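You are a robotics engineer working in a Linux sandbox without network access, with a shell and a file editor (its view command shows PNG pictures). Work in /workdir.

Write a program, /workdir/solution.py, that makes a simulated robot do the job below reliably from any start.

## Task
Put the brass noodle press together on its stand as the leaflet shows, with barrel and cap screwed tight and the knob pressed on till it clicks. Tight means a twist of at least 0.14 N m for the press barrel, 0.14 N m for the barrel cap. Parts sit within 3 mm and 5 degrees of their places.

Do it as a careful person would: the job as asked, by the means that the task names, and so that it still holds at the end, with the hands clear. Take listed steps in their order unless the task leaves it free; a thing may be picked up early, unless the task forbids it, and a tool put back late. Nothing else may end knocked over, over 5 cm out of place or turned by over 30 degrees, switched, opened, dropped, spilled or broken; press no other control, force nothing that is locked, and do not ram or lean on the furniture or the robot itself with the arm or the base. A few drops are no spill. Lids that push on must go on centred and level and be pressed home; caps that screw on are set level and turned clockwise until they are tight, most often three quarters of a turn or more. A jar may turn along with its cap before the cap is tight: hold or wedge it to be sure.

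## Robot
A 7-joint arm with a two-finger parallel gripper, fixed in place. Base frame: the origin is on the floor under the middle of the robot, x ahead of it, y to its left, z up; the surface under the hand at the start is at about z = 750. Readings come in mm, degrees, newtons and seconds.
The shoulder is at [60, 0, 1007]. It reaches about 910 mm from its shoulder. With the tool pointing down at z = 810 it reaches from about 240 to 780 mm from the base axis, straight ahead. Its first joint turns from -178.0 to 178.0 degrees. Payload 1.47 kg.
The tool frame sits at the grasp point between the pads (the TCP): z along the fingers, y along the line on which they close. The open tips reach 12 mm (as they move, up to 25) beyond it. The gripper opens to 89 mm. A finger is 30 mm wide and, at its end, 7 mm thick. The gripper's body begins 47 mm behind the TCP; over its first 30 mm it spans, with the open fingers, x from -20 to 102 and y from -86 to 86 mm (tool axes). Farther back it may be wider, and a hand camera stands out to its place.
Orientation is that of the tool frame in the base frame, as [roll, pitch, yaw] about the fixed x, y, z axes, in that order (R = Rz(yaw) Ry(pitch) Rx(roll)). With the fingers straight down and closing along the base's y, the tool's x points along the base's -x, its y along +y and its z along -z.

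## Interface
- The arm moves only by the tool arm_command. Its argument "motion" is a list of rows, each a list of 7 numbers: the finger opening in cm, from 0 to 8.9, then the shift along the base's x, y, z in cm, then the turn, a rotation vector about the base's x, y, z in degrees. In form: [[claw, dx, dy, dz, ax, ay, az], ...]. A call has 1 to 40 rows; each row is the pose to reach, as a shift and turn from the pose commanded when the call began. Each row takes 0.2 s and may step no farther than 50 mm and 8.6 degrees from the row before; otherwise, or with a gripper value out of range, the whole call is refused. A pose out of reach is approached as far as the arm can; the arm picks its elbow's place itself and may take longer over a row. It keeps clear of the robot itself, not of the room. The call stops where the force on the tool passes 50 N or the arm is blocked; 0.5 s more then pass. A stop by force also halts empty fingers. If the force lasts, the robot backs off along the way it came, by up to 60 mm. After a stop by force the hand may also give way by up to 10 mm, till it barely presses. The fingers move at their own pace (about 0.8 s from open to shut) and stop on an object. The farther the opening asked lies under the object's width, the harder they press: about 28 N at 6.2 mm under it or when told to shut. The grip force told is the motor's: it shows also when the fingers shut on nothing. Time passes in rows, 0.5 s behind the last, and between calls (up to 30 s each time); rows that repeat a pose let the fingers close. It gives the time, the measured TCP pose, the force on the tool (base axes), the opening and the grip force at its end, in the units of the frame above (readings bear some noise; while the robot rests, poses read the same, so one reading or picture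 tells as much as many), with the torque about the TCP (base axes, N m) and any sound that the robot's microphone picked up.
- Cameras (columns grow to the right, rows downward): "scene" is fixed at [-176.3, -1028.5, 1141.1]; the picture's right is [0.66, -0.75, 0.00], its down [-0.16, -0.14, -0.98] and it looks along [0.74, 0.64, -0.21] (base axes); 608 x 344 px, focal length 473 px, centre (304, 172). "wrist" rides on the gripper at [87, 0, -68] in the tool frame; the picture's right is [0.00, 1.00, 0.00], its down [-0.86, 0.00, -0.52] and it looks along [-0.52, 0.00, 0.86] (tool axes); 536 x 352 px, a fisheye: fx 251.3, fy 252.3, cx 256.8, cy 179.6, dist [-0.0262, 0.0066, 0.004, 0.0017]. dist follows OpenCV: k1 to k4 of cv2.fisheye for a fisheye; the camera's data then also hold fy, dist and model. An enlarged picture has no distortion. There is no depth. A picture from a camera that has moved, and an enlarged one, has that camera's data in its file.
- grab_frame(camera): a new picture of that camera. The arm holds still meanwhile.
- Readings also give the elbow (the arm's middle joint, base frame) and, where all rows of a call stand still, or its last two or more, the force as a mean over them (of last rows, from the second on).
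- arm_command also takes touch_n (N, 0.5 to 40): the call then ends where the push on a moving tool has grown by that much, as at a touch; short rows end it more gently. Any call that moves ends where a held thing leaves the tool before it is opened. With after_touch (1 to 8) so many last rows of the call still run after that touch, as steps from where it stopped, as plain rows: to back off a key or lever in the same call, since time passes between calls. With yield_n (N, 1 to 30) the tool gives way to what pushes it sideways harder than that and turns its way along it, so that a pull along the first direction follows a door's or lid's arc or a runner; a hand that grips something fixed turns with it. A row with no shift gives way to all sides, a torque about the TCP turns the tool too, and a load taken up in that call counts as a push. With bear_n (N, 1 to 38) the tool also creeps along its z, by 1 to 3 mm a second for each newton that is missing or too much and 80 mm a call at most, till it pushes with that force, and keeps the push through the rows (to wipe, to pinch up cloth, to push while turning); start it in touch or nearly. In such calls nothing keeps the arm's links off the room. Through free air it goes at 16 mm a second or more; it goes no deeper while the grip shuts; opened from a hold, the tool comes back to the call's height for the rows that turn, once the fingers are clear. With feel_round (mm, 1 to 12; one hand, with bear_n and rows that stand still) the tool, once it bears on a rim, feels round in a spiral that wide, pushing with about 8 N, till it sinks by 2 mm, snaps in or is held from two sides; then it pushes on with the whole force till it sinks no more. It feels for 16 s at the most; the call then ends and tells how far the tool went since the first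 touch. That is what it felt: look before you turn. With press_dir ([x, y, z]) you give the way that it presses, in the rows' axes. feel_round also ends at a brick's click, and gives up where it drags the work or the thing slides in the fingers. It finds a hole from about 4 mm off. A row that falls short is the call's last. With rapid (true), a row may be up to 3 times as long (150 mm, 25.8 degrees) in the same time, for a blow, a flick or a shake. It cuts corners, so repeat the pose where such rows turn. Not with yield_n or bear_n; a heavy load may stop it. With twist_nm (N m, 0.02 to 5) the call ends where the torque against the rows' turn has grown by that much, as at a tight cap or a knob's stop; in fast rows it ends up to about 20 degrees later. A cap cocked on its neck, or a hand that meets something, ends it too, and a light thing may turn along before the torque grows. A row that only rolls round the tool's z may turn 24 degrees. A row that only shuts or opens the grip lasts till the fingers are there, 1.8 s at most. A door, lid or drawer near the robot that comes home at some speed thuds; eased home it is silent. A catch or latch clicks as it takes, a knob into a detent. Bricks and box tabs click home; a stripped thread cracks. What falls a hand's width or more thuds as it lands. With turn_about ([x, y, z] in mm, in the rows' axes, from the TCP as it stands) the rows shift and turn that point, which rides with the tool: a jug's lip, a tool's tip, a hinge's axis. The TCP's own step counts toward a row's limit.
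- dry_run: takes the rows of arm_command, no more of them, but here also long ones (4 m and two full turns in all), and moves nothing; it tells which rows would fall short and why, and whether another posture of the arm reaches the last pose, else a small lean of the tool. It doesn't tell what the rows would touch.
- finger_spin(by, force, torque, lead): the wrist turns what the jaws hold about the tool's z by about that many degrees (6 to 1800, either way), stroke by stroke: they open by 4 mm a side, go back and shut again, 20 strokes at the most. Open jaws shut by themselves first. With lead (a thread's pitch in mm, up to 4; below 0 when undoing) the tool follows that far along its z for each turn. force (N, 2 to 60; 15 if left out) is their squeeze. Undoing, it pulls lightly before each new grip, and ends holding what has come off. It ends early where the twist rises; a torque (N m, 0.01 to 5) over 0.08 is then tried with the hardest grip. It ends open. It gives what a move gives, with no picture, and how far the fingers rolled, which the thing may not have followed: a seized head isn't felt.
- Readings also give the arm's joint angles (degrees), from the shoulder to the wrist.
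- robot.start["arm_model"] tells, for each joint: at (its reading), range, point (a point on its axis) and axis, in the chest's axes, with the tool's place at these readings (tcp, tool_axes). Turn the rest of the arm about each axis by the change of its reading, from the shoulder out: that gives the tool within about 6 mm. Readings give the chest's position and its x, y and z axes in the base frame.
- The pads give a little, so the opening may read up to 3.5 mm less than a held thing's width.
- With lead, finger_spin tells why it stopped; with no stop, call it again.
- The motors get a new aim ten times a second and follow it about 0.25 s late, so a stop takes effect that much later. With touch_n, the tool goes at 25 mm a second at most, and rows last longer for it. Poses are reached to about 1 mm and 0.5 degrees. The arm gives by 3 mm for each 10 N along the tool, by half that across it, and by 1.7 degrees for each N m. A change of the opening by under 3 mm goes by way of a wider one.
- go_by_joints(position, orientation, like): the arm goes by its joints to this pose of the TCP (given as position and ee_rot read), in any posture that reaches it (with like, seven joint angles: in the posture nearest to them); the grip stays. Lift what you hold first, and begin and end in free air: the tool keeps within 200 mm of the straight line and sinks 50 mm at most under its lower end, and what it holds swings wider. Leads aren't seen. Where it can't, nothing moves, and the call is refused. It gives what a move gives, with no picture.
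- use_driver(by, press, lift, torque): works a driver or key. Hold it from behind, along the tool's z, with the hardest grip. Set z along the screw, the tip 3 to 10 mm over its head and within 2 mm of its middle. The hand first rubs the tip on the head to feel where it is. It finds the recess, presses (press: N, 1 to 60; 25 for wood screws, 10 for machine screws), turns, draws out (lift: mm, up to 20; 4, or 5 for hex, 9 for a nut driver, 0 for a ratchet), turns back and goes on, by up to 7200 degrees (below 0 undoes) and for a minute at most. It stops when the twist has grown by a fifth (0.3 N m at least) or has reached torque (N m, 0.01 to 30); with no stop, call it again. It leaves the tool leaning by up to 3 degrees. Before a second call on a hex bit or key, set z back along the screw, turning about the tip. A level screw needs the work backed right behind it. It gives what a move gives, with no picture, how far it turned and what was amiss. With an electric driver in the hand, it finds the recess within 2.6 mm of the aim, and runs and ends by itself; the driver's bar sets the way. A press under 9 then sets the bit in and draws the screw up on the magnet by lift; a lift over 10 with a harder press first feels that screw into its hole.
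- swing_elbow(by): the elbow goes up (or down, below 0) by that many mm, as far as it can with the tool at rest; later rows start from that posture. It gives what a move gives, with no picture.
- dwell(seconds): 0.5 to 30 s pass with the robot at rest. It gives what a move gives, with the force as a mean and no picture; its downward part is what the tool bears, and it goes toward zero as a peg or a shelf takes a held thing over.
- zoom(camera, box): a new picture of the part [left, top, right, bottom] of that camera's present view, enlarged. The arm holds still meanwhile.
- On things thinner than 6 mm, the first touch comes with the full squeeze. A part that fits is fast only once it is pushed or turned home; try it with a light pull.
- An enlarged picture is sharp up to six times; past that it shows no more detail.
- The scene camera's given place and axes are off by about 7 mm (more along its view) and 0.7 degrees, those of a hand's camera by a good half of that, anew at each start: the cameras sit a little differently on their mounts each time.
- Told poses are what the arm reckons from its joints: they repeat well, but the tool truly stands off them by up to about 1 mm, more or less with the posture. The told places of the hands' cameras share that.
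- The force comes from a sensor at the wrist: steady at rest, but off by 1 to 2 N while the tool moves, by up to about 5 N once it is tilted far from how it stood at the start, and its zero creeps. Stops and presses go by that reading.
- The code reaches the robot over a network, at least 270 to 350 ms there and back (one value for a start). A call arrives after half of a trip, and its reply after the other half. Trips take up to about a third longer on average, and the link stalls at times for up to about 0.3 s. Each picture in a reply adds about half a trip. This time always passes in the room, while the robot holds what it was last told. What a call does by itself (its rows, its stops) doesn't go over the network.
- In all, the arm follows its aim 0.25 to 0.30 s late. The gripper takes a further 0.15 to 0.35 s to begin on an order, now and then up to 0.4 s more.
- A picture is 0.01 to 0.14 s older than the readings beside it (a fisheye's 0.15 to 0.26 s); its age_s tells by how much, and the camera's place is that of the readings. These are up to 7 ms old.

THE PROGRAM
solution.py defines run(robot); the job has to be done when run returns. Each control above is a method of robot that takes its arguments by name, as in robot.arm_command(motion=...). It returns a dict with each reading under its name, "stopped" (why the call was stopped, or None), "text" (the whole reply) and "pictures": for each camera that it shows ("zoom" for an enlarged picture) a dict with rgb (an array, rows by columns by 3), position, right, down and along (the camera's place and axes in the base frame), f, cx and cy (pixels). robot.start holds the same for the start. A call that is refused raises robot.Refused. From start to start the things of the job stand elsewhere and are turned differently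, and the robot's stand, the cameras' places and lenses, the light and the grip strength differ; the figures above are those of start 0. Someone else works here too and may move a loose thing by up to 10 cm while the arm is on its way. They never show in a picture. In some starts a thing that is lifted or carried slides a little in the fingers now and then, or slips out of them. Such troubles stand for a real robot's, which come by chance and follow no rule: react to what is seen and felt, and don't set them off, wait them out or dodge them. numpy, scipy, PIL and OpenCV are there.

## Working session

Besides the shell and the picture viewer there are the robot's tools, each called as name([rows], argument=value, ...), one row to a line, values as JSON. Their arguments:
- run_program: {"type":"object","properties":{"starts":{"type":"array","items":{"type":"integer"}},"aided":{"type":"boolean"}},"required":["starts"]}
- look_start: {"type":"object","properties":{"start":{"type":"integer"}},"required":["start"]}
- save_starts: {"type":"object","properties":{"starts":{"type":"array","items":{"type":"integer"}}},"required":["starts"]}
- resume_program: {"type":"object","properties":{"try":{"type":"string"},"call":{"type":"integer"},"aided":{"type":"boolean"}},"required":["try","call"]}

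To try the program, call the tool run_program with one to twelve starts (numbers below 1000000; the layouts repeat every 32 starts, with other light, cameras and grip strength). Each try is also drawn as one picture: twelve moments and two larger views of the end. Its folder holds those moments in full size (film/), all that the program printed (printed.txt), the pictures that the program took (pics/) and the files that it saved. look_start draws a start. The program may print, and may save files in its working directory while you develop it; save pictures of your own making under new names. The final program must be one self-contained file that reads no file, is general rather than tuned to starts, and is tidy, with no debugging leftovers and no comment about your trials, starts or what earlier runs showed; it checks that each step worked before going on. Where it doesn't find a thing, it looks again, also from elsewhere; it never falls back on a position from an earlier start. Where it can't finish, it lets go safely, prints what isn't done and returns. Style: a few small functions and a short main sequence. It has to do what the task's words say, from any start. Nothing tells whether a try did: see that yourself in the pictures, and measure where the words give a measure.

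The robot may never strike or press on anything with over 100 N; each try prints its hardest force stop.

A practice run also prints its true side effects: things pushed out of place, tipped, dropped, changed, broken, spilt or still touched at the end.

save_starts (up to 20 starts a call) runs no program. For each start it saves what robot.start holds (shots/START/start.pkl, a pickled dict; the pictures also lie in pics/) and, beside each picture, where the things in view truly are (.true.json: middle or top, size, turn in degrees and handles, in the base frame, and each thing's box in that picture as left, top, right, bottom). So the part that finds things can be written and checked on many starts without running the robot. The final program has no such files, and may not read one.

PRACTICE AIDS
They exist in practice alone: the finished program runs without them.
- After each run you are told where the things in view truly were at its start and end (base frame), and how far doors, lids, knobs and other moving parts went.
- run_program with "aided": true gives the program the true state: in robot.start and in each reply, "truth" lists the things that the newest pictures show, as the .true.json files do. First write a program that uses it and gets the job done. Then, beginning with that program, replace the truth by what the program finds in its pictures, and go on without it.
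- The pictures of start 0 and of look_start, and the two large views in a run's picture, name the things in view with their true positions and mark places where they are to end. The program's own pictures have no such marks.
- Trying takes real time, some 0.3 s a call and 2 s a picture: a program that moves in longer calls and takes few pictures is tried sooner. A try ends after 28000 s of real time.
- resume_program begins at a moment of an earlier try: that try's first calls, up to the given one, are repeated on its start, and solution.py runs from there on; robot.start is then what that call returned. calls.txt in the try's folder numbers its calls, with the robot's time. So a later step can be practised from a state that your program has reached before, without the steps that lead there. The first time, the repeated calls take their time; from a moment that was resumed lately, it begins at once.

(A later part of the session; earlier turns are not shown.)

View /tmp/o.png

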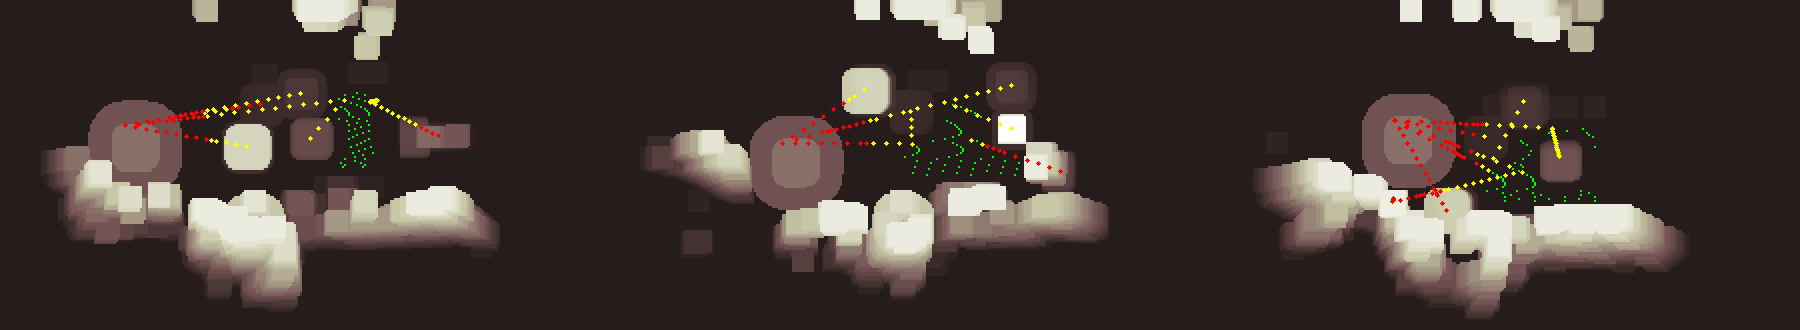

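```bash
cd /workdir && cat build.sh && ./build.sh && wc -l solution.py dev/*.py && cat dev/a_vision.py
```

```text
#!/bin/bash
# ./build.sh -> debug build; ./build.sh final -> clean solution.py
cd /workdir
if [ "$1" = final ]; then cat dev/a_vision.py dev/b_arm.py | grep -v '# DEBUG' > solution.py
else cat dev/a_vision.py dev/b_arm.py dev/c_debug.py $1 > solution.py; fi
python3 -m py_compile solution.py && wc -l solution.py
1139 solution.py
  1139 solution.py
   436 dev/a_vision.py
   665 dev/b_arm.py
    39 dev/base.py
    38 dev/c_debug.py
     6 dev/ed.py
    59 dev/fit0.py
    49 dev/fit1.py
    23 dev/load.py
    27 dev/t1.py
    10 dev/t2.py
    20 dev/t3.py
  2511 total
"""Assemble the brass noodle press: die, barrel, plunger, cap and knob, in the leaflet's order.

Every part is a body of revolution, so its pose is a foot point and an axis. Poses are found by
fitting the part's outline to edges in wrist pictures. Units are mm, degrees and newtons.
"""
from collections import namedtuple
from contextlib import suppress
from itertools import cycle, product

import cv2
import numpy as np
from scipy import ndimage
from scipy.optimize import least_squares
from scipy.spatial import ConvexHull, cKDTree
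from scipy.spatial.transform import Rotation

UP = np.array([0.0, 0.0, 1.0])
TABLE = 750.0
BOARD = TABLE + 8
OPEN = 89.0                                     # the gripper's widest opening
PLAY = 13.0                                     # how much wider than a part the fingers open
CLEARANCE = 12.0                                # how far the hand and its load pass over things
PRESS_REACH = 660.0                             # the stand's greatest distance from the shoulder
THREAD_PITCH = 2.0
TWIST = 0.22                                    # N m; tight is 0.14 or more
SURE = 0.3                                      # a fit with this score is believed
TRIES = 10                                      # for each part
SCANS = ((490, (15, -12, -38)), (520, (20, -8, -35)), (460, (38, 10, -18, -46)))    # radius and bearings
SHOULDER = np.array([60.0, 0.0, 1007.0])
CAMERA = np.array([86.5, 0.0, -68.0])           # in the tool frame
VOXEL = 4.0
GRID_ORIGIN = np.array([280.0, -660.0, TABLE - 8])
GRID_SHAPE = (165, 300, 32)
RAY_STEPS = np.geomspace(0.8, 150, 70)
BRASS, RED, WOOD, EDGE = range(4)

Pose = namedtuple("Pose", "foot axis")
Fit = namedtuple("Fit", "score pose")
Hand = namedtuple("Hand", "position turn")


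class Setback(Exception):
    """A step did not go as it should; it may be tried again."""


# ---------------------------------------------------------------- geometry

def unit(v):
    return v / np.maximum(np.linalg.norm(v, axis=-1, keepdims=True), 1e-9)


def tilt(axis):
    return np.degrees(np.arccos(np.clip(axis[2], -1, 1)))


def bearing(v):
    return np.degrees(np.arctan2(v[1], v[0]))


def euler(roll, pitch, yaw):
    return Rotation.from_euler("xyz", [roll, pitch, yaw], degrees=True).as_matrix()


def frame(axis):
    """The shortest rotation that takes the vertical to this axis."""
    return euler(0, tilt(axis), bearing(axis)) @ euler(0, 0, -bearing(axis))


def revolve(rz, angle):
    r, z, angle = np.broadcast_arrays(rz[..., 0], rz[..., 1], angle)
    return np.stack([r * np.cos(angle), r * np.sin(angle), z], -1)


class Shape:
    """A body of revolution, from anticlockwise (radius, height) sections."""

    colour = BRASS

    def __init__(self, *sections):
        self.sections = [np.array(s, float) for s in sections]
        self.radius, self.height = np.vstack(self.sections).max(0)
        solid = np.zeros((1100, 400), np.uint8)
        rims, walls = [], []
        for corners in self.sections:
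            cv2.fillPoly(solid, [np.int32((corners + [0, 2]) * 5 + 0.5)], 1)
            sides = np.roll(corners, -1, 0) - corners
            normals = unit(sides[:, ::-1] * [1, -1])
            walls.append([])
            for i, corner in enumerate(corners):
                if corner[0] > 0 and sides[i] @ normals[i - 1] < 0:
                    angle = np.arange(0, 2 * np.pi, 2 / corner[0])
                    rims.append(np.stack([revolve(v, angle) for v in (corner, normals[i - 1], normals[i])]))
                length = np.linalg.norm(sides[i])
                if 2 * corner[0] + sides[i, 0] > 0:
                    walls[-1] += [(corner + sides[i] * t / length, normals[i]) for t in np.arange(1, length, 2)]
        self.solid = cv2.erode(solid, np.ones((3, 3), np.uint8)) > 0
        self.rims = np.concatenate(rims, 1)
        self.walls = np.concatenate(walls).swapaxes(0, 1)
        self.skin = self.scatter(np.concatenate(walls), 900)[0]
        self.probe = self.scatter(np.array(walls[0]), 120)
        self.middle = self.probe[0][:, 2].mean()

    @staticmethod
    def scatter(walls, count):
        """Points spread evenly over revolved walls, and their normals."""
        area = np.cumsum(walls[:, 0, 0])
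        chosen = walls[np.searchsorted(area, np.linspace(0, area[-1], count, endpoint=False))]
        return revolve(chosen.swapaxes(0, 1), 2.39996 * np.arange(count))

    def points(self, pose):
        return pose.foot + self.skin @ frame(pose.axis).T

    def leaned(self, pose, axis):
        """The pose with another axis and the same middle."""
        return Pose(pose.foot + self.middle * (pose.axis - axis), axis)

    def contains(self, pose, points):
        x, y, z = np.moveaxis(np.float32(points - pose.foot) @ np.float32(frame(pose.axis)), -1, 0)
        return self.solid[np.int32(np.clip((z + 2) * 5 + 0.5, 0, 1099)),
                          np.int32(np.minimum(np.sqrt(x * x + y * y) * 5 + 0.5, 399))]

    def hides(self, pose, points, camera):
        rays = points + RAY_STEPS[:, None, None] * unit(camera - points)
        return self.contains(pose, rays).any(0)

    def outline(self, pose, camera):
        """Points of the outline that a camera sees, and the outward normal at each."""
        turn = frame(pose.axis)
        eye = (camera - pose.foot) @ turn
        rim, before, after = self.rims
        a, b = (((eye - rim) * n).sum(1, keepdims=True) for n in (before, after))
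        grazed = (a * b < 0) | (a > 0) & (abs(before[:, 2:]) > 0.9) | (b > 0) & (abs(after[:, 2:]) > 0.9)
        rim, outward = rim[grazed[:, 0]], (before + after)[grazed[:, 0]]
        across = unit(np.cross(np.cross(UP, rim), eye - rim))
        wall, normal = self.walls
        cosine = ((wall - [0, eye[2]]) * normal).sum(1) / (normal[:, 0] * np.hypot(*eye[:2]) + 1e-9)
        side = abs(cosine) < 1
        angles = np.arctan2(eye[1], eye[0]) + np.outer([-1, 1], np.arccos(cosine[side]))
        points = np.vstack([rim, *revolve(wall[side], angles)])
        normals = np.vstack([across * np.sign((across * outward).sum(1))[:, None], *revolve(normal[side], angles)])
        points, normals = pose.foot + points @ turn.T, normals @ turn.T
        seen = ~self.hides(pose, points, camera)
        return points[seen], normals[seen]


class Part(Shape):
    """A part of the press; its first section is the one that has the colour.

    width, band: the diameter that is gripped, and between which heights
    lying, waists: the tilts at which it can rest other than upright, and the heights to grip it at then
    mouth, seat: its foot's height over the stand's where it begins to enter, and when home
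    proud: how far above its seat it stops when it is lowered into place
    """

    def __init__(self, name, colour, *sections, width, band, lying=(), waists=(), mouth=0, seat=0, proud=0):
        super().__init__(*sections)
        self.name, self.colour, self.width, self.band = name, colour, width, band
        self.lying, self.waists = lying, waists or [np.mean(band)]
        self.mouth, self.seat, self.proud = mouth, seat, proud


STAND = Part("stand", BRASS,
             [(54, 2.4), (72, 2.4), (72, 12.2), (71.4, 12.9), (54.7, 12.9), (54, 12.2)],
             [(19, 38), (34, 38), (34, 45.7), (33.3, 46.3), (26.5, 46.3), (26.5, 59.5), (25.7, 60.3),
              (24, 60.3), (23.3, 59.5), (23.3, 57), (19.5, 57), (19, 56.5)],
             width=53, band=(48, 60))
DIE = Part("die", BRASS,
           [(0, 0), (21.6, 0), (22.4, 0.8), (22.4, 5.3), (21.6, 6.1), (0, 6.1)],
           width=45, band=(1, 6), mouth=60, seat=57, proud=3)
BARREL = Part("barrel", BRASS,
              [(27.2, 0), (31.1, 0), (31.7, 0.6), (31.7, 17.8), (31.2, 18.3), (24.1, 18.3), (24.1, 94.2),
               (23.3, 95), (22, 95), (21.2, 94.2), (21.2, 15.5), (27.2, 15.5)],
              width=48, band=(55, 95), lying=(96, 180), waists=(45, 60), mouth=63, seat=47.5, proud=6)
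PLUNGER = Part("plunger", BRASS,
               [(0, 0), (18.8, 0), (19.8, 1), (19.8, 14), (18.8, 15), (0, 15)],
               [(0, 15), (7, 15), (7, 104), (5, 104), (5, 116.5), (3.7, 117.8), (0, 117.8)],
               width=14, band=(85, 104), lying=(98,), waists=(65, 50, 85), mouth=142.5, seat=63, proud=8)
CAP = Part("cap", BRASS,
           [(24.7, 0), (28, 0), (28.6, 0.6), (28.6, 15.5), (28.1, 16), (11.7, 16), (11.7, 22.6), (11.2, 23.1),
            (8.8, 23.1), (7.9, 22.2), (7.9, 12), (24.7, 12)],
           width=57, band=(3, 16), lying=(90, 180), mouth=181, seat=130.5, proud=6)
KNOB = Part("knob", RED,
            [(6.6, 0), (11.9, 0), (11.9, 15), (20.9, 18), (20.9, 27.5), (19.5, 30), (12, 35), (0, 35),
             (0, 15), (5.4, 15), (5.4, 1.2)],
            width=41.5, band=(12, 27), lying=(63, 90, 180), waists=(22.5,), mouth=181, seat=167, proud=2)
PARTS = (DIE, BARREL, PLUNGER, CAP, KNOB)
HOLE_RINGS = (0, 5.5, 11, 16)                   # the radii on which the die's holes lie


def fingertip(opening):
    """How far the fingertips reach beyond the TCP."""
    return np.sqrt(55 ** 2 - (opening / 2 - 9) ** 2) - 29.8


def hand_boxes(opening):
    """The hand as (low, high) corners in the tool frame: six finger boxes, then body, camera, wrist."""
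    y, z = opening / 2, fingertip(opening)
    finger = np.array([[(-15, y, z - 25), (15, y + 8, z)],
                       [(-16, y, z - 48), (16, y + 15, z - 18)],
                       [(-20, y, -77), (20, max(y + 42, 62), z - 46)]])
    return np.concatenate([finger, np.sort(finger * [1, -1, 1], 1),
                           [[(-39, -52, -170), (39, 52, -77)],
                            [(39, -22, -125), (122, 22, -58)],
                            [(-50, -50, -300), (50, 50, -150)]]])


def lattice(boxes, counts=(2, 2, 2)):
    """Points spread through each box; its corners unless more are asked for."""
    shares = np.array(list(product(*(np.linspace(0, 1, count) for count in counts))))
    return boxes[:, :1] + shares * (boxes[:, 1:] - boxes[:, :1])


def cells(points):
    """The grid's row and column under each point."""
    return tuple(np.clip(np.int32((points - GRID_ORIGIN) / VOXEL + 0.5), 0, np.subtract(GRID_SHAPE, 1)).T[:2])


# ---------------------------------------------------------------- seeing

class Lens:
    """What is learnt about the wrist camera: its colour cast and how it sits on its mount."""

    def __init__(self, rgb):
        log = np.log(rgb.reshape(-1, 3) + 8.0)
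        tint = log - log.mean(1, keepdims=True)
        self.cast = np.median(tint[(np.ptp(tint, axis=1) < 0.35) & (log.mean(1) > 4)], 0)
        self.shift = np.zeros(3)
        self.turn = np.zeros(3)


class View:
    """An enlarged wrist picture. The fingers are masked out; solids are (shape, pose) of what is in the way."""

    def __init__(self, picture, lens, fingers, solids=()):
        self.picture, self.lens, self.solids = picture, lens, solids
        blurred = cv2.GaussianBlur(np.float32(picture["rgb"]), (0, 0), 0.7)
        self.log = np.float32(np.log(blurred + 8) - lens.cast)
        self.classes = self.classify()
        self.free = np.pad(np.ones(np.subtract(self.log.shape[:2], 4), np.uint8), 2)
        for corners in fingers:
            hull = cv2.convexHull(np.int32(self.project(corners)))
            cv2.fillConvexPoly(self.free, hull, 0)
            cv2.polylines(self.free, [hull], True, 0, int(picture["f"] / 50))

    @property
    def axes(self):
        told = np.array([self.picture[k] for k in ("right", "down", "along")])
        return Rotation.from_rotvec(-self.lens.turn).as_matrix() @ told

    @property
    def eye(self):
        return self.picture["position"] + self.lens.shift @ self.axes

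    def project(self, points):
        local = np.float32(points - self.eye) @ np.float32(self.axes.T)
        centre = np.float32([self.picture["cx"], self.picture["cy"]])
        return centre + np.float32(self.picture["f"]) * local[..., :2] / np.maximum(local[..., 2:], 5)

    def sample(self, image, points):
        """The image's values at a table of points, and whether each is in plain view."""
        pixels = self.project(points)
        return (cv2.remap(image, pixels, None, cv2.INTER_LINEAR),
                cv2.remap(self.free, pixels, None, cv2.INTER_NEAREST) > 0)

    def classify(self):
        """For each pixel, from 0 to 1: is it BRASS, RED, WOOD, on the EDGE of something that is not brass?"""
        rg, gb = self.log[..., 0] - self.log[..., 1], self.log[..., 1] - self.log[..., 2]
        brass = np.clip((gb - rg - 0.2) / 0.2, 0, 1)
        contrast = cv2.morphologyEx(self.log.mean(2), cv2.MORPH_GRADIENT, np.ones((3, 3)))
        return np.clip(np.dstack([brass,
                                  (rg - 0.5 * gb - 0.11) / 0.08,
                                  (abs(gb - 0.3) < 0.16) & (abs(rg - 0.6 * gb) < 0.06),
                                  (contrast - 0.05) / 0.05 * (cv2.dilate(brass, np.ones((7, 7))) < 0.5)]), 0, 1)

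    def edges(self, shape, pose, span):
        """Outline points and normals, offsets along them, the edge strength there, and a pixel's size."""
        points, normals = shape.outline(pose, self.eye)
        pixel = max((points.mean(0) - self.eye) @ self.axes[2], 50) / self.picture["f"]
        step = max(pixel / 2, span / 40)
        count = int(span / step) + 5
        offsets = np.arange(-count, count + 1) * step
        lines = points[:, None] + offsets[:, None] * normals[:, None]
        values, free = self.sample(self.log, lines)
        colour = self.sample(self.classes, lines)[0][..., shape.colour]
        leaving = np.maximum(ndimage.correlate1d(colour, np.sign(np.arange(5, -6, -1)) / 5, axis=1), 0)
        change = values[:, 2:] - values[:, :-2]
        shade = change.mean(2)
        strength = np.sqrt(4 * ((change - shade[..., None]) ** 2).sum(2) + 0.5 * shade ** 2)
        peak = strength == ndimage.maximum_filter1d(strength, 3, axis=1)
        strength = peak * free[:, 1:-1] * strength ** 2 / (strength ** 2 + 0.07 ** 2)
        seen = free[:, count]
        for solid, where in self.solids:
            if solid is not shape:
                seen = seen & ~solid.hides(where, points, self.eye)
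        return points[seen], normals[seen], offsets[1:-1], strength[seen], leaving[seen, 1:-1], pixel

    def holes(self, pose):
        """Rays from the camera to the small dark spots on the upper face of a die in this pose."""
        x, y = np.mgrid[-20:20:0.4, -20:20:0.4]
        face = pose.foot + np.dstack([x, y, np.full_like(x, DIE.height)]) @ frame(pose.axis).T
        shade = cv2.GaussianBlur(self.sample(self.log, face)[0][..., 0], (0, 0), 1.2)
        ring = np.uint8(abs(np.hypot(*np.mgrid[-5:6, -5:6]) - 4.7) < 0.6)
        spots, count = ndimage.label((cv2.erode(shade, ring) - shade > 0.06) & (np.hypot(x, y) < 20))
        return np.reshape([face[spots == i + 1].mean(0) - self.eye for i in range(count)], (-1, 3))


def solve(matches, span, stiffness):
    """The step that best brings outline points onto edges, and the share of points that it does."""
    step = np.zeros(len(stiffness))
    for width in span * np.array([0.8, 0.5, 0.35, 0.25]):
        normal, target, support = stiffness.copy(), 0.0, []
        for rows, offsets, strength, leaving, pixel in matches:
            near = strength / (1 + ((offsets - (rows @ step)[:, None]) / max(width, pixel, 0.4)) ** 2) ** 2
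            support.append(near.max(1))
            near *= 1 + leaving * span
            weight = near.max(1) / (pixel + 0.2) ** 2
            normal += rows.T @ (rows * weight[:, None])
            target += rows.T @ (weight * offsets[near.argmax(1)])
        step = np.linalg.solve(normal, target)
    support = np.concatenate(support)
    return step, support.sum() / (len(support) + 10)


def plausibility(shape, pose, views):
    """1 where the shape sinks into nothing and shows its colour, or in the die's case its holes."""
    body = pose.foot + (shape.probe[0] - 2 * shape.probe[1]) @ frame(pose.axis).T
    sunk = [solid.contains(where, body).mean() > 0.12 for solid, where in views[0].solids if solid is not shape]
    if any(sunk) or shape.points(pose)[:, 2].min() < TABLE - 4:
        return 0.0
    if shape is DIE:
        return np.clip(max(len(view.holes(pose)) for view in views) / 12 - 0.6, 0, 1)
    colour = np.concatenate([values[free] for values, free in (v.sample(v.classes, body[None]) for v in views)])
    return min(2 * colour[:, shape.colour].sum() / (len(colour) + 1), 1.0)


def fit(shape, pose, views, spans=(6, 3, 1.5, 1), plane=None, lens=None):
    """Refine a pose against the views; returns it with a score from 0 to 1.

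    With plane, a normal, it moves only in that plane. With lens, the camera's mounting is refined too.
    """
    for span in spans:
        across = frame(pose.axis)[:, :2]
        stiffness = np.diag([1, 1, 1, 1e3, 1e3] + ([3, 3, 3, 1e6, 1e6, 1e6] if lens else []))
        if plane is not None:
            stiffness[:3, :3] += 1e8 * np.outer(plane, plane)
            stiffness[3:5, 3:5] += 1e10 * (np.eye(2) - np.outer(plane @ across, plane @ across))
        centre, matches = pose.foot + shape.middle * pose.axis, []
        for view in views:
            points, normals, *found = view.edges(shape, pose, span)
            rows = [normals, np.cross(points - centre, normals) @ across]
            if lens:
                rows += [-normals @ view.axes.T, -np.cross(points - view.eye, normals) @ view.axes.T]
            matches.append((np.hstack(rows), *found))
        step, score = solve(matches, span, stiffness)
        axis = Rotation.from_rotvec(across @ step[3:5]).apply(pose.axis)
        pose = Pose(centre + step[:3] - shape.middle * axis, axis)
        if lens:
            lens.shift, lens.turn = lens.shift + step[5:8], lens.turn + step[8:]
    return Fit(score * plausibility(shape, pose, views), pose)


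def fit_holes(pose, views):
    """The die's pose that puts the holes seen onto their rings; this is finer than its outline."""
    sights = [(view.eye, view.holes(pose)) for view in views]

    def moved(step):
        return Pose(pose.foot + step[:3], unit(pose.axis + np.r_[step[3:], 0] / DIE.radius))

    def misses(step):
        foot, axis = moved(step)
        top = foot + DIE.height * axis
        spots = np.vstack([eye - top + rays * ((top - eye) @ axis / (rays @ axis))[:, None] for eye, rays in sights])
        return abs(np.linalg.norm(spots, axis=1)[:, None] - HOLE_RINGS).min(1)

    return moved(least_squares(misses, np.zeros(5), loss="cauchy", f_scale=0.3).x)


def best(fits):
    return max(fits, key=lambda f: f.score, default=Fit(0.0, None))


def best_fit(shape, starts, views, plane=None):
    """Fit roughly from every starting pose, then finely from the best three."""
    rough = sorted((fit(shape, pose, views, (8, 5, 3), plane) for pose in starts), key=lambda f: -f.score)
    return best(fit(shape, f.pose, views, (4, 3, 2, 1), plane) for f in rough[:3])


def carve(views):
    """For each voxel over the table and each class, the share of the views that agree on it."""
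    voxels = np.float32(GRID_ORIGIN + VOXEL * np.indices(GRID_SHAPE).reshape(3, GRID_SHAPE[0], -1).transpose(1, 2, 0))
    votes, count = np.float32(0), np.float32(0)
    for view in views:
        values, free = view.sample(view.classes, voxels)
        votes, count = votes + values * free[..., None], count + free[..., None]
    return np.moveaxis(votes / np.maximum(count, 2.5), -1, 0).reshape(-1, *GRID_SHAPE)


def guesses(part, volume, axes, count):
    """Poses in which the part is filled with its colour and has none of it just outside."""
    hull = volume[part.colour].ravel() ** 3
    filled = np.flatnonzero(hull > 0.4)
    filled = filled[::1 + len(filled) // 20000]
    places = GRID_ORIGIN + VOXEL * np.column_stack(np.unravel_index(filled, GRID_SHAPE))
    strides = np.array([GRID_SHAPE[1] * GRID_SHAPE[2], GRID_SHAPE[2], 1])
    found = []
    for axis in axes if len(filled) else ():
        points, normals = part.probe @ frame(axis).T
        top = (points - 2 * normals)[points[:, 2].argmax()]
        shells = [np.int32(np.round((points + depth * normals - top) / VOXEL)) @ strides for depth in (-2, 4)]
        inner, outer = (hull.take(filled[:, None] + shell, mode="clip").mean(1) for shell in shells)
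        score = (inner - outer) * (places[:, 2] - top[2] + points[:, 2].min() > TABLE - 5)
        for _ in range(4):
            i = score.argmax()
            found.append(Fit(score[i], Pose(places[i] - top, axis)))
            score[np.linalg.norm(places - places[i], axis=1) < 25] = -1
    return [f.pose for f in sorted(found, key=lambda f: -f.score)[:count]]


def leaning(tilts, step):
    """Axes with these tilts, all round the vertical."""
    return [euler(0, t, yaw) @ UP for t in tilts for yaw in range(0, 360 if t % 180 else 1, step)]


def search(part, volume, views):
    """The part's likeliest pose anywhere on the table."""
    starts = guesses(part, volume, [UP], 4) + guesses(part, volume, leaning([12, 28], 60), 4)
    for angle in part.lying:
        starts += guesses(part, volume, leaning([angle], 15), 2 if angle == 180 else 8)
    return best_fit(part, starts, views)


def refine(part, pose, views):
    """The part's exact pose from close views; a squat part is tried in all the ways it can rest."""
    axes = [pose.axis, UP] + (leaning(part.lying, 45) if part.height < 2 * part.radius else [])
    pose = best_fit(part, [part.leaned(pose, axis) for axis in axes], views).pose
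    return best_fit(part, [part.leaned(pose, frame(pose.axis) @ axis) for axis in leaning([0, 9], 60)], views)
```

```bash
cd /workdir && sed -n 1,420p dev/b_arm.py
```

```text
# ---------------------------------------------------------------- moving

def azimuth(point):
    return bearing(point - SHOULDER)


def distance_out(point):
    return np.linalg.norm((point - SHOULDER)[..., :2], axis=-1)


def relative_yaw(hand):
    """Where the camera stands out: 0 is away from the robot, and the wrist's stop is near 180."""
    return (bearing(hand.turn[:, 1]) + 90 - azimuth(hand.position) + 180) % 360 - 180


def slack(hand):
    """How much farther the arm could stretch."""
    wrist = (hand.position - SHOULDER) @ hand.turn - [0, 0, 247]
    return 642 - np.hypot(wrist[2], np.hypot(*wrist[:2]) - 76)


def within_reach(hand, farthest=np.inf):
    """The pose, drawn toward the robot as far as is needed."""
    inward = -2 * unit((hand.position - SHOULDER) * [1, 1, 0])
    while distance_out(hand.position) > (400 if slack(hand) < 0 else farthest):
        hand = shifted(hand, inward)
    return hand


def shifted(hand, shift):
    return Hand(hand.position + shift, hand.turn)


def in_world(hand, pose):
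    return Pose(hand.position + hand.turn @ pose.foot, hand.turn @ pose.axis)


def in_hand(hand, pose):
    return Pose((pose.foot - hand.position) @ hand.turn, pose.axis @ hand.turn)


def slant(hold):
    """The tool's pitch when the part that it holds is upright."""
    return np.degrees(np.arctan2(-hold.axis[0], -hold.axis[2]))


def holding_at(hold, foot, yaw, part_tilt=0):
    """The hand's pose that puts the held part's foot at this point, with this tilt."""
    turn = euler(180, slant(hold) - np.sign(slant(hold)) * part_tilt, yaw)
    return Hand(foot - turn @ hold.foot, turn)


def difference(start, end):
    """Shift and rotation vector from one pose of the hand to another."""
    return end.position - start.position, Rotation.from_matrix(end.turn @ start.turn.T).as_rotvec(degrees=True)


def subdivide(waypoints, step):
    """The straight way through the waypoints, in steps short enough for one row each."""
    path = waypoints[:1]
    for start, end in zip(waypoints, waypoints[1:]):
        shift, turn = difference(start, end)
        count = int(max(np.linalg.norm(shift) / step, np.linalg.norm(turn) / 8) + 0.97)
        path += [Hand(start.position + t * shift, Rotation.from_rotvec(t * turn, True).as_matrix() @ start.turn)
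                 for t in np.linspace(0, 1, count + 1)[1:]]
    return path


class Arm:
    """The robot's controls in absolute poses; part is what it holds, and hold that part's pose in the hand."""

    def __init__(self, robot):
        self.robot = robot
        self.lens = Lens(robot.start["pictures"]["wrist"]["rgb"])
        self.claw = OPEN
        self.part = self.hold = None
        self.read(robot.start)

    def read(self, reply):
        self.reply = reply
        self.hand = Hand(np.array(reply["position"]), euler(*reply["ee_rot"]))
        self.opening = reply["opening"]
        trace(self)  # DEBUG
        if self.part and (self.opening < self.part.width - 6 or "left the" in (reply["stopped"] or "")):
            name, self.part = self.part.name, None
            raise Setback(f"the {name} slipped out of the fingers")
        return reply

    def command(self, moves, **options):
        rows = [[self.claw / 10, *map(float, shift / 10), *map(float, turn)] for shift, turn in moves]
        return self.read(self.robot.arm_command(motion=rows, **options))

    def stay(self, rows=2, **options):
        return self.command([np.zeros((2, 3))] * rows, **options)

    def grip(self, opening):
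        self.part, self.claw = None, float(min(opening, OPEN))
        self.stay()

    def move(self, *waypoints, step=30, **options):
        """Go straight through the waypoints; False if something stopped the arm."""
        path = subdivide([self.hand, *waypoints], step)
        for i in range(0, len(path) - 1, 20):
            if self.command([difference(path[i], hand) for hand in path[i + 1:i + 21]], **options)["stopped"]:
                return False
        return True

    def touch(self, hand, force=4):
        """Go slowly toward a pose until something is touched; returns the distance left."""
        self.move(hand, step=4, touch_n=force)
        return np.linalg.norm(hand.position - self.hand.position)

    def picture(self, box, solids):
        zoomed = self.robot.zoom(camera="wrist", box=[int(v) for v in box])["pictures"]["zoom"]
        fingers = self.hand.position + lattice(hand_boxes(self.opening)[:6]) @ self.hand.turn.T
        keep(self, zoomed)  # DEBUG
        return View(zoomed, self.lens, fingers, solids)

    def look(self, point, radius, solids=()):
        """An enlarged picture of what lies within the radius of a point."""
        start = self.robot.start
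        fisheye = start["pictures"]["wrist"]
        mount = np.array([fisheye[k] for k in ("right", "down", "along")]) @ euler(*start["ee_rot"])
        ray = mount @ ((point - self.hand.position) @ self.hand.turn - CAMERA)
        centre = [fisheye["cx"], fisheye["cy"]] + fisheye["f"] * np.radians(tilt(unit(ray))) * unit(ray[:2])
        half = np.clip(fisheye["f"] * radius / np.linalg.norm(ray), 35, 130)
        centre = np.clip(centre, half, np.array(fisheye["rgb"].shape[1::-1]) - half)
        return self.picture([*(centre - half), *(centre + half)], solids)


class Bench:
    """What is known of the table: the parts' poses, the press so far, the board and other things."""

    def __init__(self):
        self.poses = {}
        self.mounted = []
        self.press = STAND
        self.board = self.spots = self.clutter = np.zeros((0, 3))
        self.failed_grips = []
        self.scans = cycle(SCANS)

    def add(self, part):
        self.mounted.append(part)
        self.poses.pop(part)
        self.press = Shape(*self.press.sections, *(section + [0, part.seat] for section in part.sections))

    def place(self, part):
        return Pose(self.poses[STAND].foot + part.seat * UP, UP)

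    def on_press(self, part):
        return part in self.poses and np.linalg.norm(self.poses[part].foot - self.place(part).foot) < 15

    def solids(self):
        return [(self.press, self.poses[STAND])]

    def obstacles(self, but=None):
        loose = [part.points(pose) for part, pose in self.poses.items() if part is not but]
        return np.vstack([np.zeros((0, 3))] + loose + [part.points(self.place(part)) for part in self.mounted])

    def skyline(self):
        """The height of the tallest thing, wherever it may stand."""
        return self.obstacles()[:, 2].max(initial=BOARD + PLUNGER.height)

    def relief(self, but):
        """A map of how high things stand, each taken 20 mm wider than it is."""
        legs = STAND.points(self.poses[STAND]) * [1, 1, 0] + (TABLE + 47) * UP
        points = np.vstack([self.obstacles(but), self.clutter, legs])
        heights = np.full(GRID_SHAPE[:2], BOARD + 8)
        np.maximum.at(heights, cells(points), points[:, 2])
        return ndimage.maximum_filter(heights, 11)

    def chart(self, volume):
        """Note the board, free spots well inside it, and whatever else stands up from the table."""
        layer = int((BOARD - GRID_ORIGIN[2]) / VOXEL)
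        patches, _ = ndimage.label(volume[WOOD, :, :, layer:layer + 1] > 0.7)
        board = patches == 1 + np.bincount(patches.ravel(), minlength=2)[1:].argmax()
        inner = ndimage.distance_transform_edt(board) > 40 / VOXEL
        self.board, spots = (GRID_ORIGIN + VOXEL * (np.argwhere(area) + [0, 0, layer]) for area in (board, inner))
        self.spots = spots[::1 + len(spots) // 60]
        patches, _ = ndimage.label(volume[EDGE] > 0.9, np.ones((3, 3, 3)))
        marks = GRID_ORIGIN + VOXEL * np.argwhere((patches > 0) & (np.bincount(patches.ravel()) > 5)[patches])
        self.clutter = marks[(marks[:, 2] > BOARD + 8) & (cKDTree(self.obstacles()).query(marks)[0] > 20)]


def way(arm, via, goal):
    """Poses from here past a point to the goal: the tool points down between, and the wrist avoids its stop."""
    first, last = relative_yaw(arm.hand), relative_yaw(goal)
    if abs(first) > 120 and first * arm.reply["joint angles"][6] > 0:
        first -= 360 * np.sign(first)
    stops = [*np.linspace(arm.hand.position, via, 3), *np.linspace(via, goal.position, 3)[1:]]
    between = [Hand(p, euler(180, 0, azimuth(p) + yaw)) for p, yaw in zip(stops, np.linspace(first, last, 5))]
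    height = min(arm.hand.position[2], goal.position[2])
    return subdivide([within_reach(Hand(np.r_[p[:2], height], turn)) for p, turn in (arm.hand, *between, goal)], 28)


def travel(arm, bench, goal, hover=False):
    """Go to a pose, or hover over it. The empty hand keeps high; a part is carried low, round or over things."""
    body = np.vstack(lattice(hand_boxes(arm.part.width if arm.part else 30), (3, 3, 5)))
    relief, vias = np.full(GRID_SHAPE[:2], bench.skyline()), [(arm.hand.position + goal.position) / 2]
    if arm.part:
        body, relief = np.vstack([body, arm.part.points(arm.hold)]), bench.relief(arm.part)
        vias += list(bench.spots[::3])

    def rises(path):
        needed = [(relief[cells(points)] - points[:, 2]).max() for points in (p + body @ turn.T for p, turn in path)]
        return np.maximum(ndimage.maximum_filter1d(needed, 3) + CLEARANCE, 0)

    path = min((way(arm, via, goal) for via in vias), key=lambda path: (rises(path) + 10).sum())
    path = [shifted(hand, rise * UP) for hand, rise in zip(path, rises(path))]
    if not arm.move(*map(within_reach, [*path, shifted(goal, hover * rises([goal]) * UP)])):
        raise Setback("the arm was stopped on its way")


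# ---------------------------------------------------------------- finding things

def look_around(arm, bench, point, radius, solids, offsets, sides=(-120, 0, 120)):
    """Pictures of a point from several sides, the hand standing back from it by the offsets in turn."""
    views = []
    for side, offset in zip(sides[::-1] if relative_yaw(arm.hand) > 0 else sides, cycle(offsets)):
        turn = euler(180, 0, azimuth(point) + side)
        position = np.r_[point[:2], max(TABLE + 215, point[2] + 110)] + offset * turn[:, 0]
        travel(arm, bench, within_reach(Hand(position, turn), 620), hover=True)
        views.append(arm.look(point, radius, solids))
    return views


def scan(arm, bench, radius, angles):
    """Wide pictures of the whole work area."""
    views = []
    arm.claw = OPEN
    for angle in angles:
        for side in (125, 0, -125) if relative_yaw(arm.hand) > 0 else (-125, 0, 125):
            out, pitch = (radius, 0) if side else (radius + 70, -12)
            position = SHOULDER * [1, 1, 0] + revolve(np.array([out, TABLE + 350]), np.radians(angle))
            travel(arm, bench, Hand(position, euler(180, pitch, angle + side)))
            views.append(arm.picture([127, 0, 387, 260], ()))
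    return views


def find_stand(arm, bench, views):
    """Find the stand in wide views, then look closely and calibrate the camera on it."""
    starts = [Pose(np.r_[pose.foot[:2], TABLE], UP) for pose in guesses(STAND, carve(views), [UP], 3)]
    for pose in starts:
        close = look_around(arm, bench, pose.foot + 30 * UP, 90, (), (-5, 70), (-140, -70, 0, 70, 140))
        lens = arm.lens
        before = lens.shift, lens.turn
        found = fit(bench.press, pose, views + close, (16, 12, 8, 5, 3, 2, 1, 1), UP, lens)
        log("stand", found, lens.shift.round(2), np.degrees(lens.turn).round(2))  # DEBUG
        if found.score > SURE:
            bench.poses[STAND] = found.pose
            return close
        lens.shift, lens.turn = before
    raise Setback("the stand was not found")


def survey(arm, bench):
    """Look over the table, each time from other places, and note where everything is."""
    loose = PARTS[len(bench.mounted):]
    placed = [part for part in loose if part is DIE or bench.on_press(part)]
    views = scan(arm, bench, *next(bench.scans))
    views += find_stand(arm, bench, views)
    for view in views:
        view.solids = bench.solids()
    volume = carve(views)
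    for part in loose:
        found = best([search(part, volume, views)] + ([fit_on_press(bench, part, views)] if part in placed else []))
        log("survey", part.name, found)  # DEBUG
        bench.poses.pop(part, None)
        if found.score > SURE / 2:
            bench.poses[part] = found.pose
    bench.chart(volume)


def fit_on_press(bench, part, views):
    """The part's fit near its place; brass against brass allows only a narrow search."""
    foot = bench.place(part).foot
    return best(fit(part, Pose(foot + rise * UP, UP), views, (3, 2, 1)) for rise in (0, part.proud))


def follow_stand(bench, views):
    """Measure the stand's position anew."""
    found = best(fit(bench.press, bench.poses[STAND], views, spans, UP) for spans in ((3, 2, 1), (12, 8, 5, 3, 2, 1)))
    log("press", found, views=views, shape=bench.press)  # DEBUG
    if found.score < SURE:
        raise Setback("the stand is not where it was")
    bench.poses[STAND] = found.pose


def locate(arm, bench, part):
    """Measure a part's pose from close by, where it is thought to be."""
    if part not in bench.poses:
        raise Setback(f"the {part.name} was not found")
    pose = bench.poses[part]
    middle = pose.foot + part.height / 2 * pose.axis
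    offsets = [70 - 0.5 * (middle[2] - TABLE)]
    arm.claw = OPEN
    if bench.on_press(part):
        views = look_around(arm, bench, middle, 75, [(part, pose)], offsets)
        follow_stand(bench, views)
        for view in views:
            view.solids = bench.solids()
        found = fit_on_press(bench, part, views)
    else:
        views = look_around(arm, bench, middle, np.hypot(part.radius, part.height / 2) + 20, bench.solids(), offsets)
        found = refine(part, pose, views)
    log("locate", part.name, found, views=views, shape=part)  # DEBUG
    if found.score < SURE:
        raise Setback(f"the {part.name} is not where it was")
    pose = fit_holes(found.pose, views) if part is DIE else found.pose
    bench.poses[part] = part.leaned(pose, UP) if tilt(pose.axis) < 2.5 else pose
    return pose


def measure_hold(arm):
    """See how the part really sits between the pads; it may have slid or swung there."""
    part, hand = arm.part, arm.hand
    pose = in_world(hand, arm.hold)
    view = arm.look(pose.foot + part.height / 2 * pose.axis, np.hypot(part.radius, part.height / 3) + 12)
    pad = np.array([0, 0, fingertip(arm.opening) - 8])
    swung = [Pose(pad + turn @ (arm.hold.foot - pad) + drop * UP, turn @ arm.hold.axis)
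             for turn in (euler(0, angle, 0) for angle in (-10, 0, 10)) for drop in (0, 6, 12)]
    near = fit(part, pose, [view], plane=hand.turn[:, 1])
    far = best_fit(part, [in_world(hand, hold) for hold in swung], [view], hand.turn[:, 1])
    found = far if far.score > near.score + 0.03 + np.linalg.norm(far.pose.axis - pose.axis) / 2 else near
    log("hold", part.name, Fit(found.score, in_hand(hand, found.pose)), "was", arm.hold.foot.round(1), round(near.score, 2), views=[view], shape=part, pose=found.pose)  # DEBUG
    if found.score < SURE / 2:
        raise Setback(f"the {part.name} is not clearly seen in the hand")
    arm.hold = in_hand(hand, found.pose)


# ---------------------------------------------------------------- choosing grips and places

def gaps(hand, boxes, points):
    """The distance from each point to the nearest of the hand's boxes."""
    local = ((points - hand.position) @ hand.turn)[:, None]
    return np.linalg.norm(np.maximum(np.maximum(boxes[:, 0] - local, local - boxes[:, 1]), 0), axis=2).min(1)


def crowding(hand, boxes, obstacles, clutter, room):
    """A cost for coming within this room of parts, or near other things, which may be taller than they look."""
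    gap = gaps(hand, boxes, obstacles).min(initial=room)
    near = clutter[np.linalg.norm(clutter - hand.position, axis=1) < 250]
    brushed = [(gaps(hand, boxes, near + rise * UP) < 10).sum() for rise in (0, 80)]
    return 400 * (gap < 3) + 60 * max(1 - gap / room, 0) ** 2 + np.sqrt(brushed) @ [3, 1]


def lowest(hand, boxes):
    return hand.position[2] + (lattice(boxes) @ hand.turn[2]).min()


def resting_hand(part, hold, spot, yaw, part_tilt):
    """The hand's pose that rests the held part on a spot."""
    hand = holding_at(hold, spot, yaw, part_tilt)
    points = part.points(in_world(hand, hold))
    return shifted(hand, spot - np.r_[points[:, :2].mean(0), points[:, 2].min()])


def best_rest(part, hold):
    """The most upright way to set the part down from this hold with the hand clear of the board."""
    boxes = hand_boxes(part.width)
    for angle in (0, *part.lying):
        hand = resting_hand(part, hold, np.zeros(3), 0, angle)
        if lowest(hand, boxes[:6]) > 0.5 and lowest(hand, boxes[6:]) > 8 and hand.turn[2, 2] < -0.08:
            return angle
    return 180


def grips(part, pose):
    """Poses of the hand that close across the part: along its axis if it stands, else from above."""
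    low, high = part.band
    if tilt(pose.axis) < 35:
        base, yaws, pitches = frame(pose.axis), range(0, 360, 15), (0, -15, -30)
        heights = [(low + high) / 2]
    else:
        flipped = tilt(pose.axis) > 160
        base = frame(-pose.axis) if flipped else np.eye(3)
        yaws = range(0, 360, 20) if flipped else bearing(pose.axis) + np.array([0, 180])
        pitches, heights = range(-10, 36, 5), part.waists
    for yaw, pitch, height in product(yaws, pitches, heights):
        point, turn = pose.foot + height * pose.axis, base @ euler(180, pitch, yaw)
        room = height - low if tilt(pose.axis) < 35 else point[2] - part.points(pose)[:, 2].min() - 2
        depth = min((room - 15 * abs(np.sin(np.radians(pitch)))) / np.cos(np.radians(pitch)), 20)
        for bite in {depth, min(depth, 10) if tilt(pose.axis) >= 35 else depth} if depth > 1 else ():
            yield Hand(point - (fingertip(part.width) - bite) * turn[:, 2], turn), bite


def likeness(hand, other):
    """1 for the same grip, falling toward 0 as the two differ."""
    _, closing, pointing = abs(np.diag(hand.turn.T @ other.turn))
    return (closing * pointing ** 3) ** 4 * np.exp(-(np.linalg.norm(hand.position - other.position) / 25) ** 2)


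def plan_grip(bench, part, pose):
    """The grip that has room and is most use: best along the axis, else one to stand the part up with."""
    boxes, obstacles = hand_boxes(part.width + PLAY), bench.obstacles(part)

    def cost(option):
        hand, bite = option
        hold = in_hand(hand, pose)
        back = shifted(hand, -standoff(part, hand, pose) * hand.turn[:, 2])
        return (crowding(hand, boxes, obstacles, bench.clutter, 25)
                + 500 * (min(slack(hand), slack(back)) < 0)
                + 500 * (lowest(hand, boxes[6:]) < BOARD + 6)
                + 300 * (min(gaps(hand, boxes[:6], bench.board).min(initial=9), lowest(hand, boxes) - TABLE) < 0.5)
                + 150 * sum(likeness(hand, failed) for failed in bench.failed_grips)
                + 100 * (abs(slant(hold)) > 5) + 0.5 * abs(slant(hold)) + 1.5 * best_rest(part, hold)
                + 6 * max(8 - bite, 0) + max(abs(relative_yaw(hand)) - 140, 0) + abs(relative_yaw(hand) - 60) / 50)

    hand, bite = min(grips(part, pose), key=cost)
    log("grip", part.name, "cost", round(cost((hand, bite))), "bite", round(bite, 1), "yaw", round(relative_yaw(hand)), "slant", round(slant(in_hand(hand, pose))), "rest", best_rest(part, in_hand(hand, pose)))  # DEBUG
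    return hand


def standoff(part, hand, pose):
    """How far back along the tool the fingertips are clear of the part."""
    local = part.points(in_hand(hand, pose))
    return fingertip(part.width) - local[abs(local[:, 0]) < 20, 2].min() + 8
```

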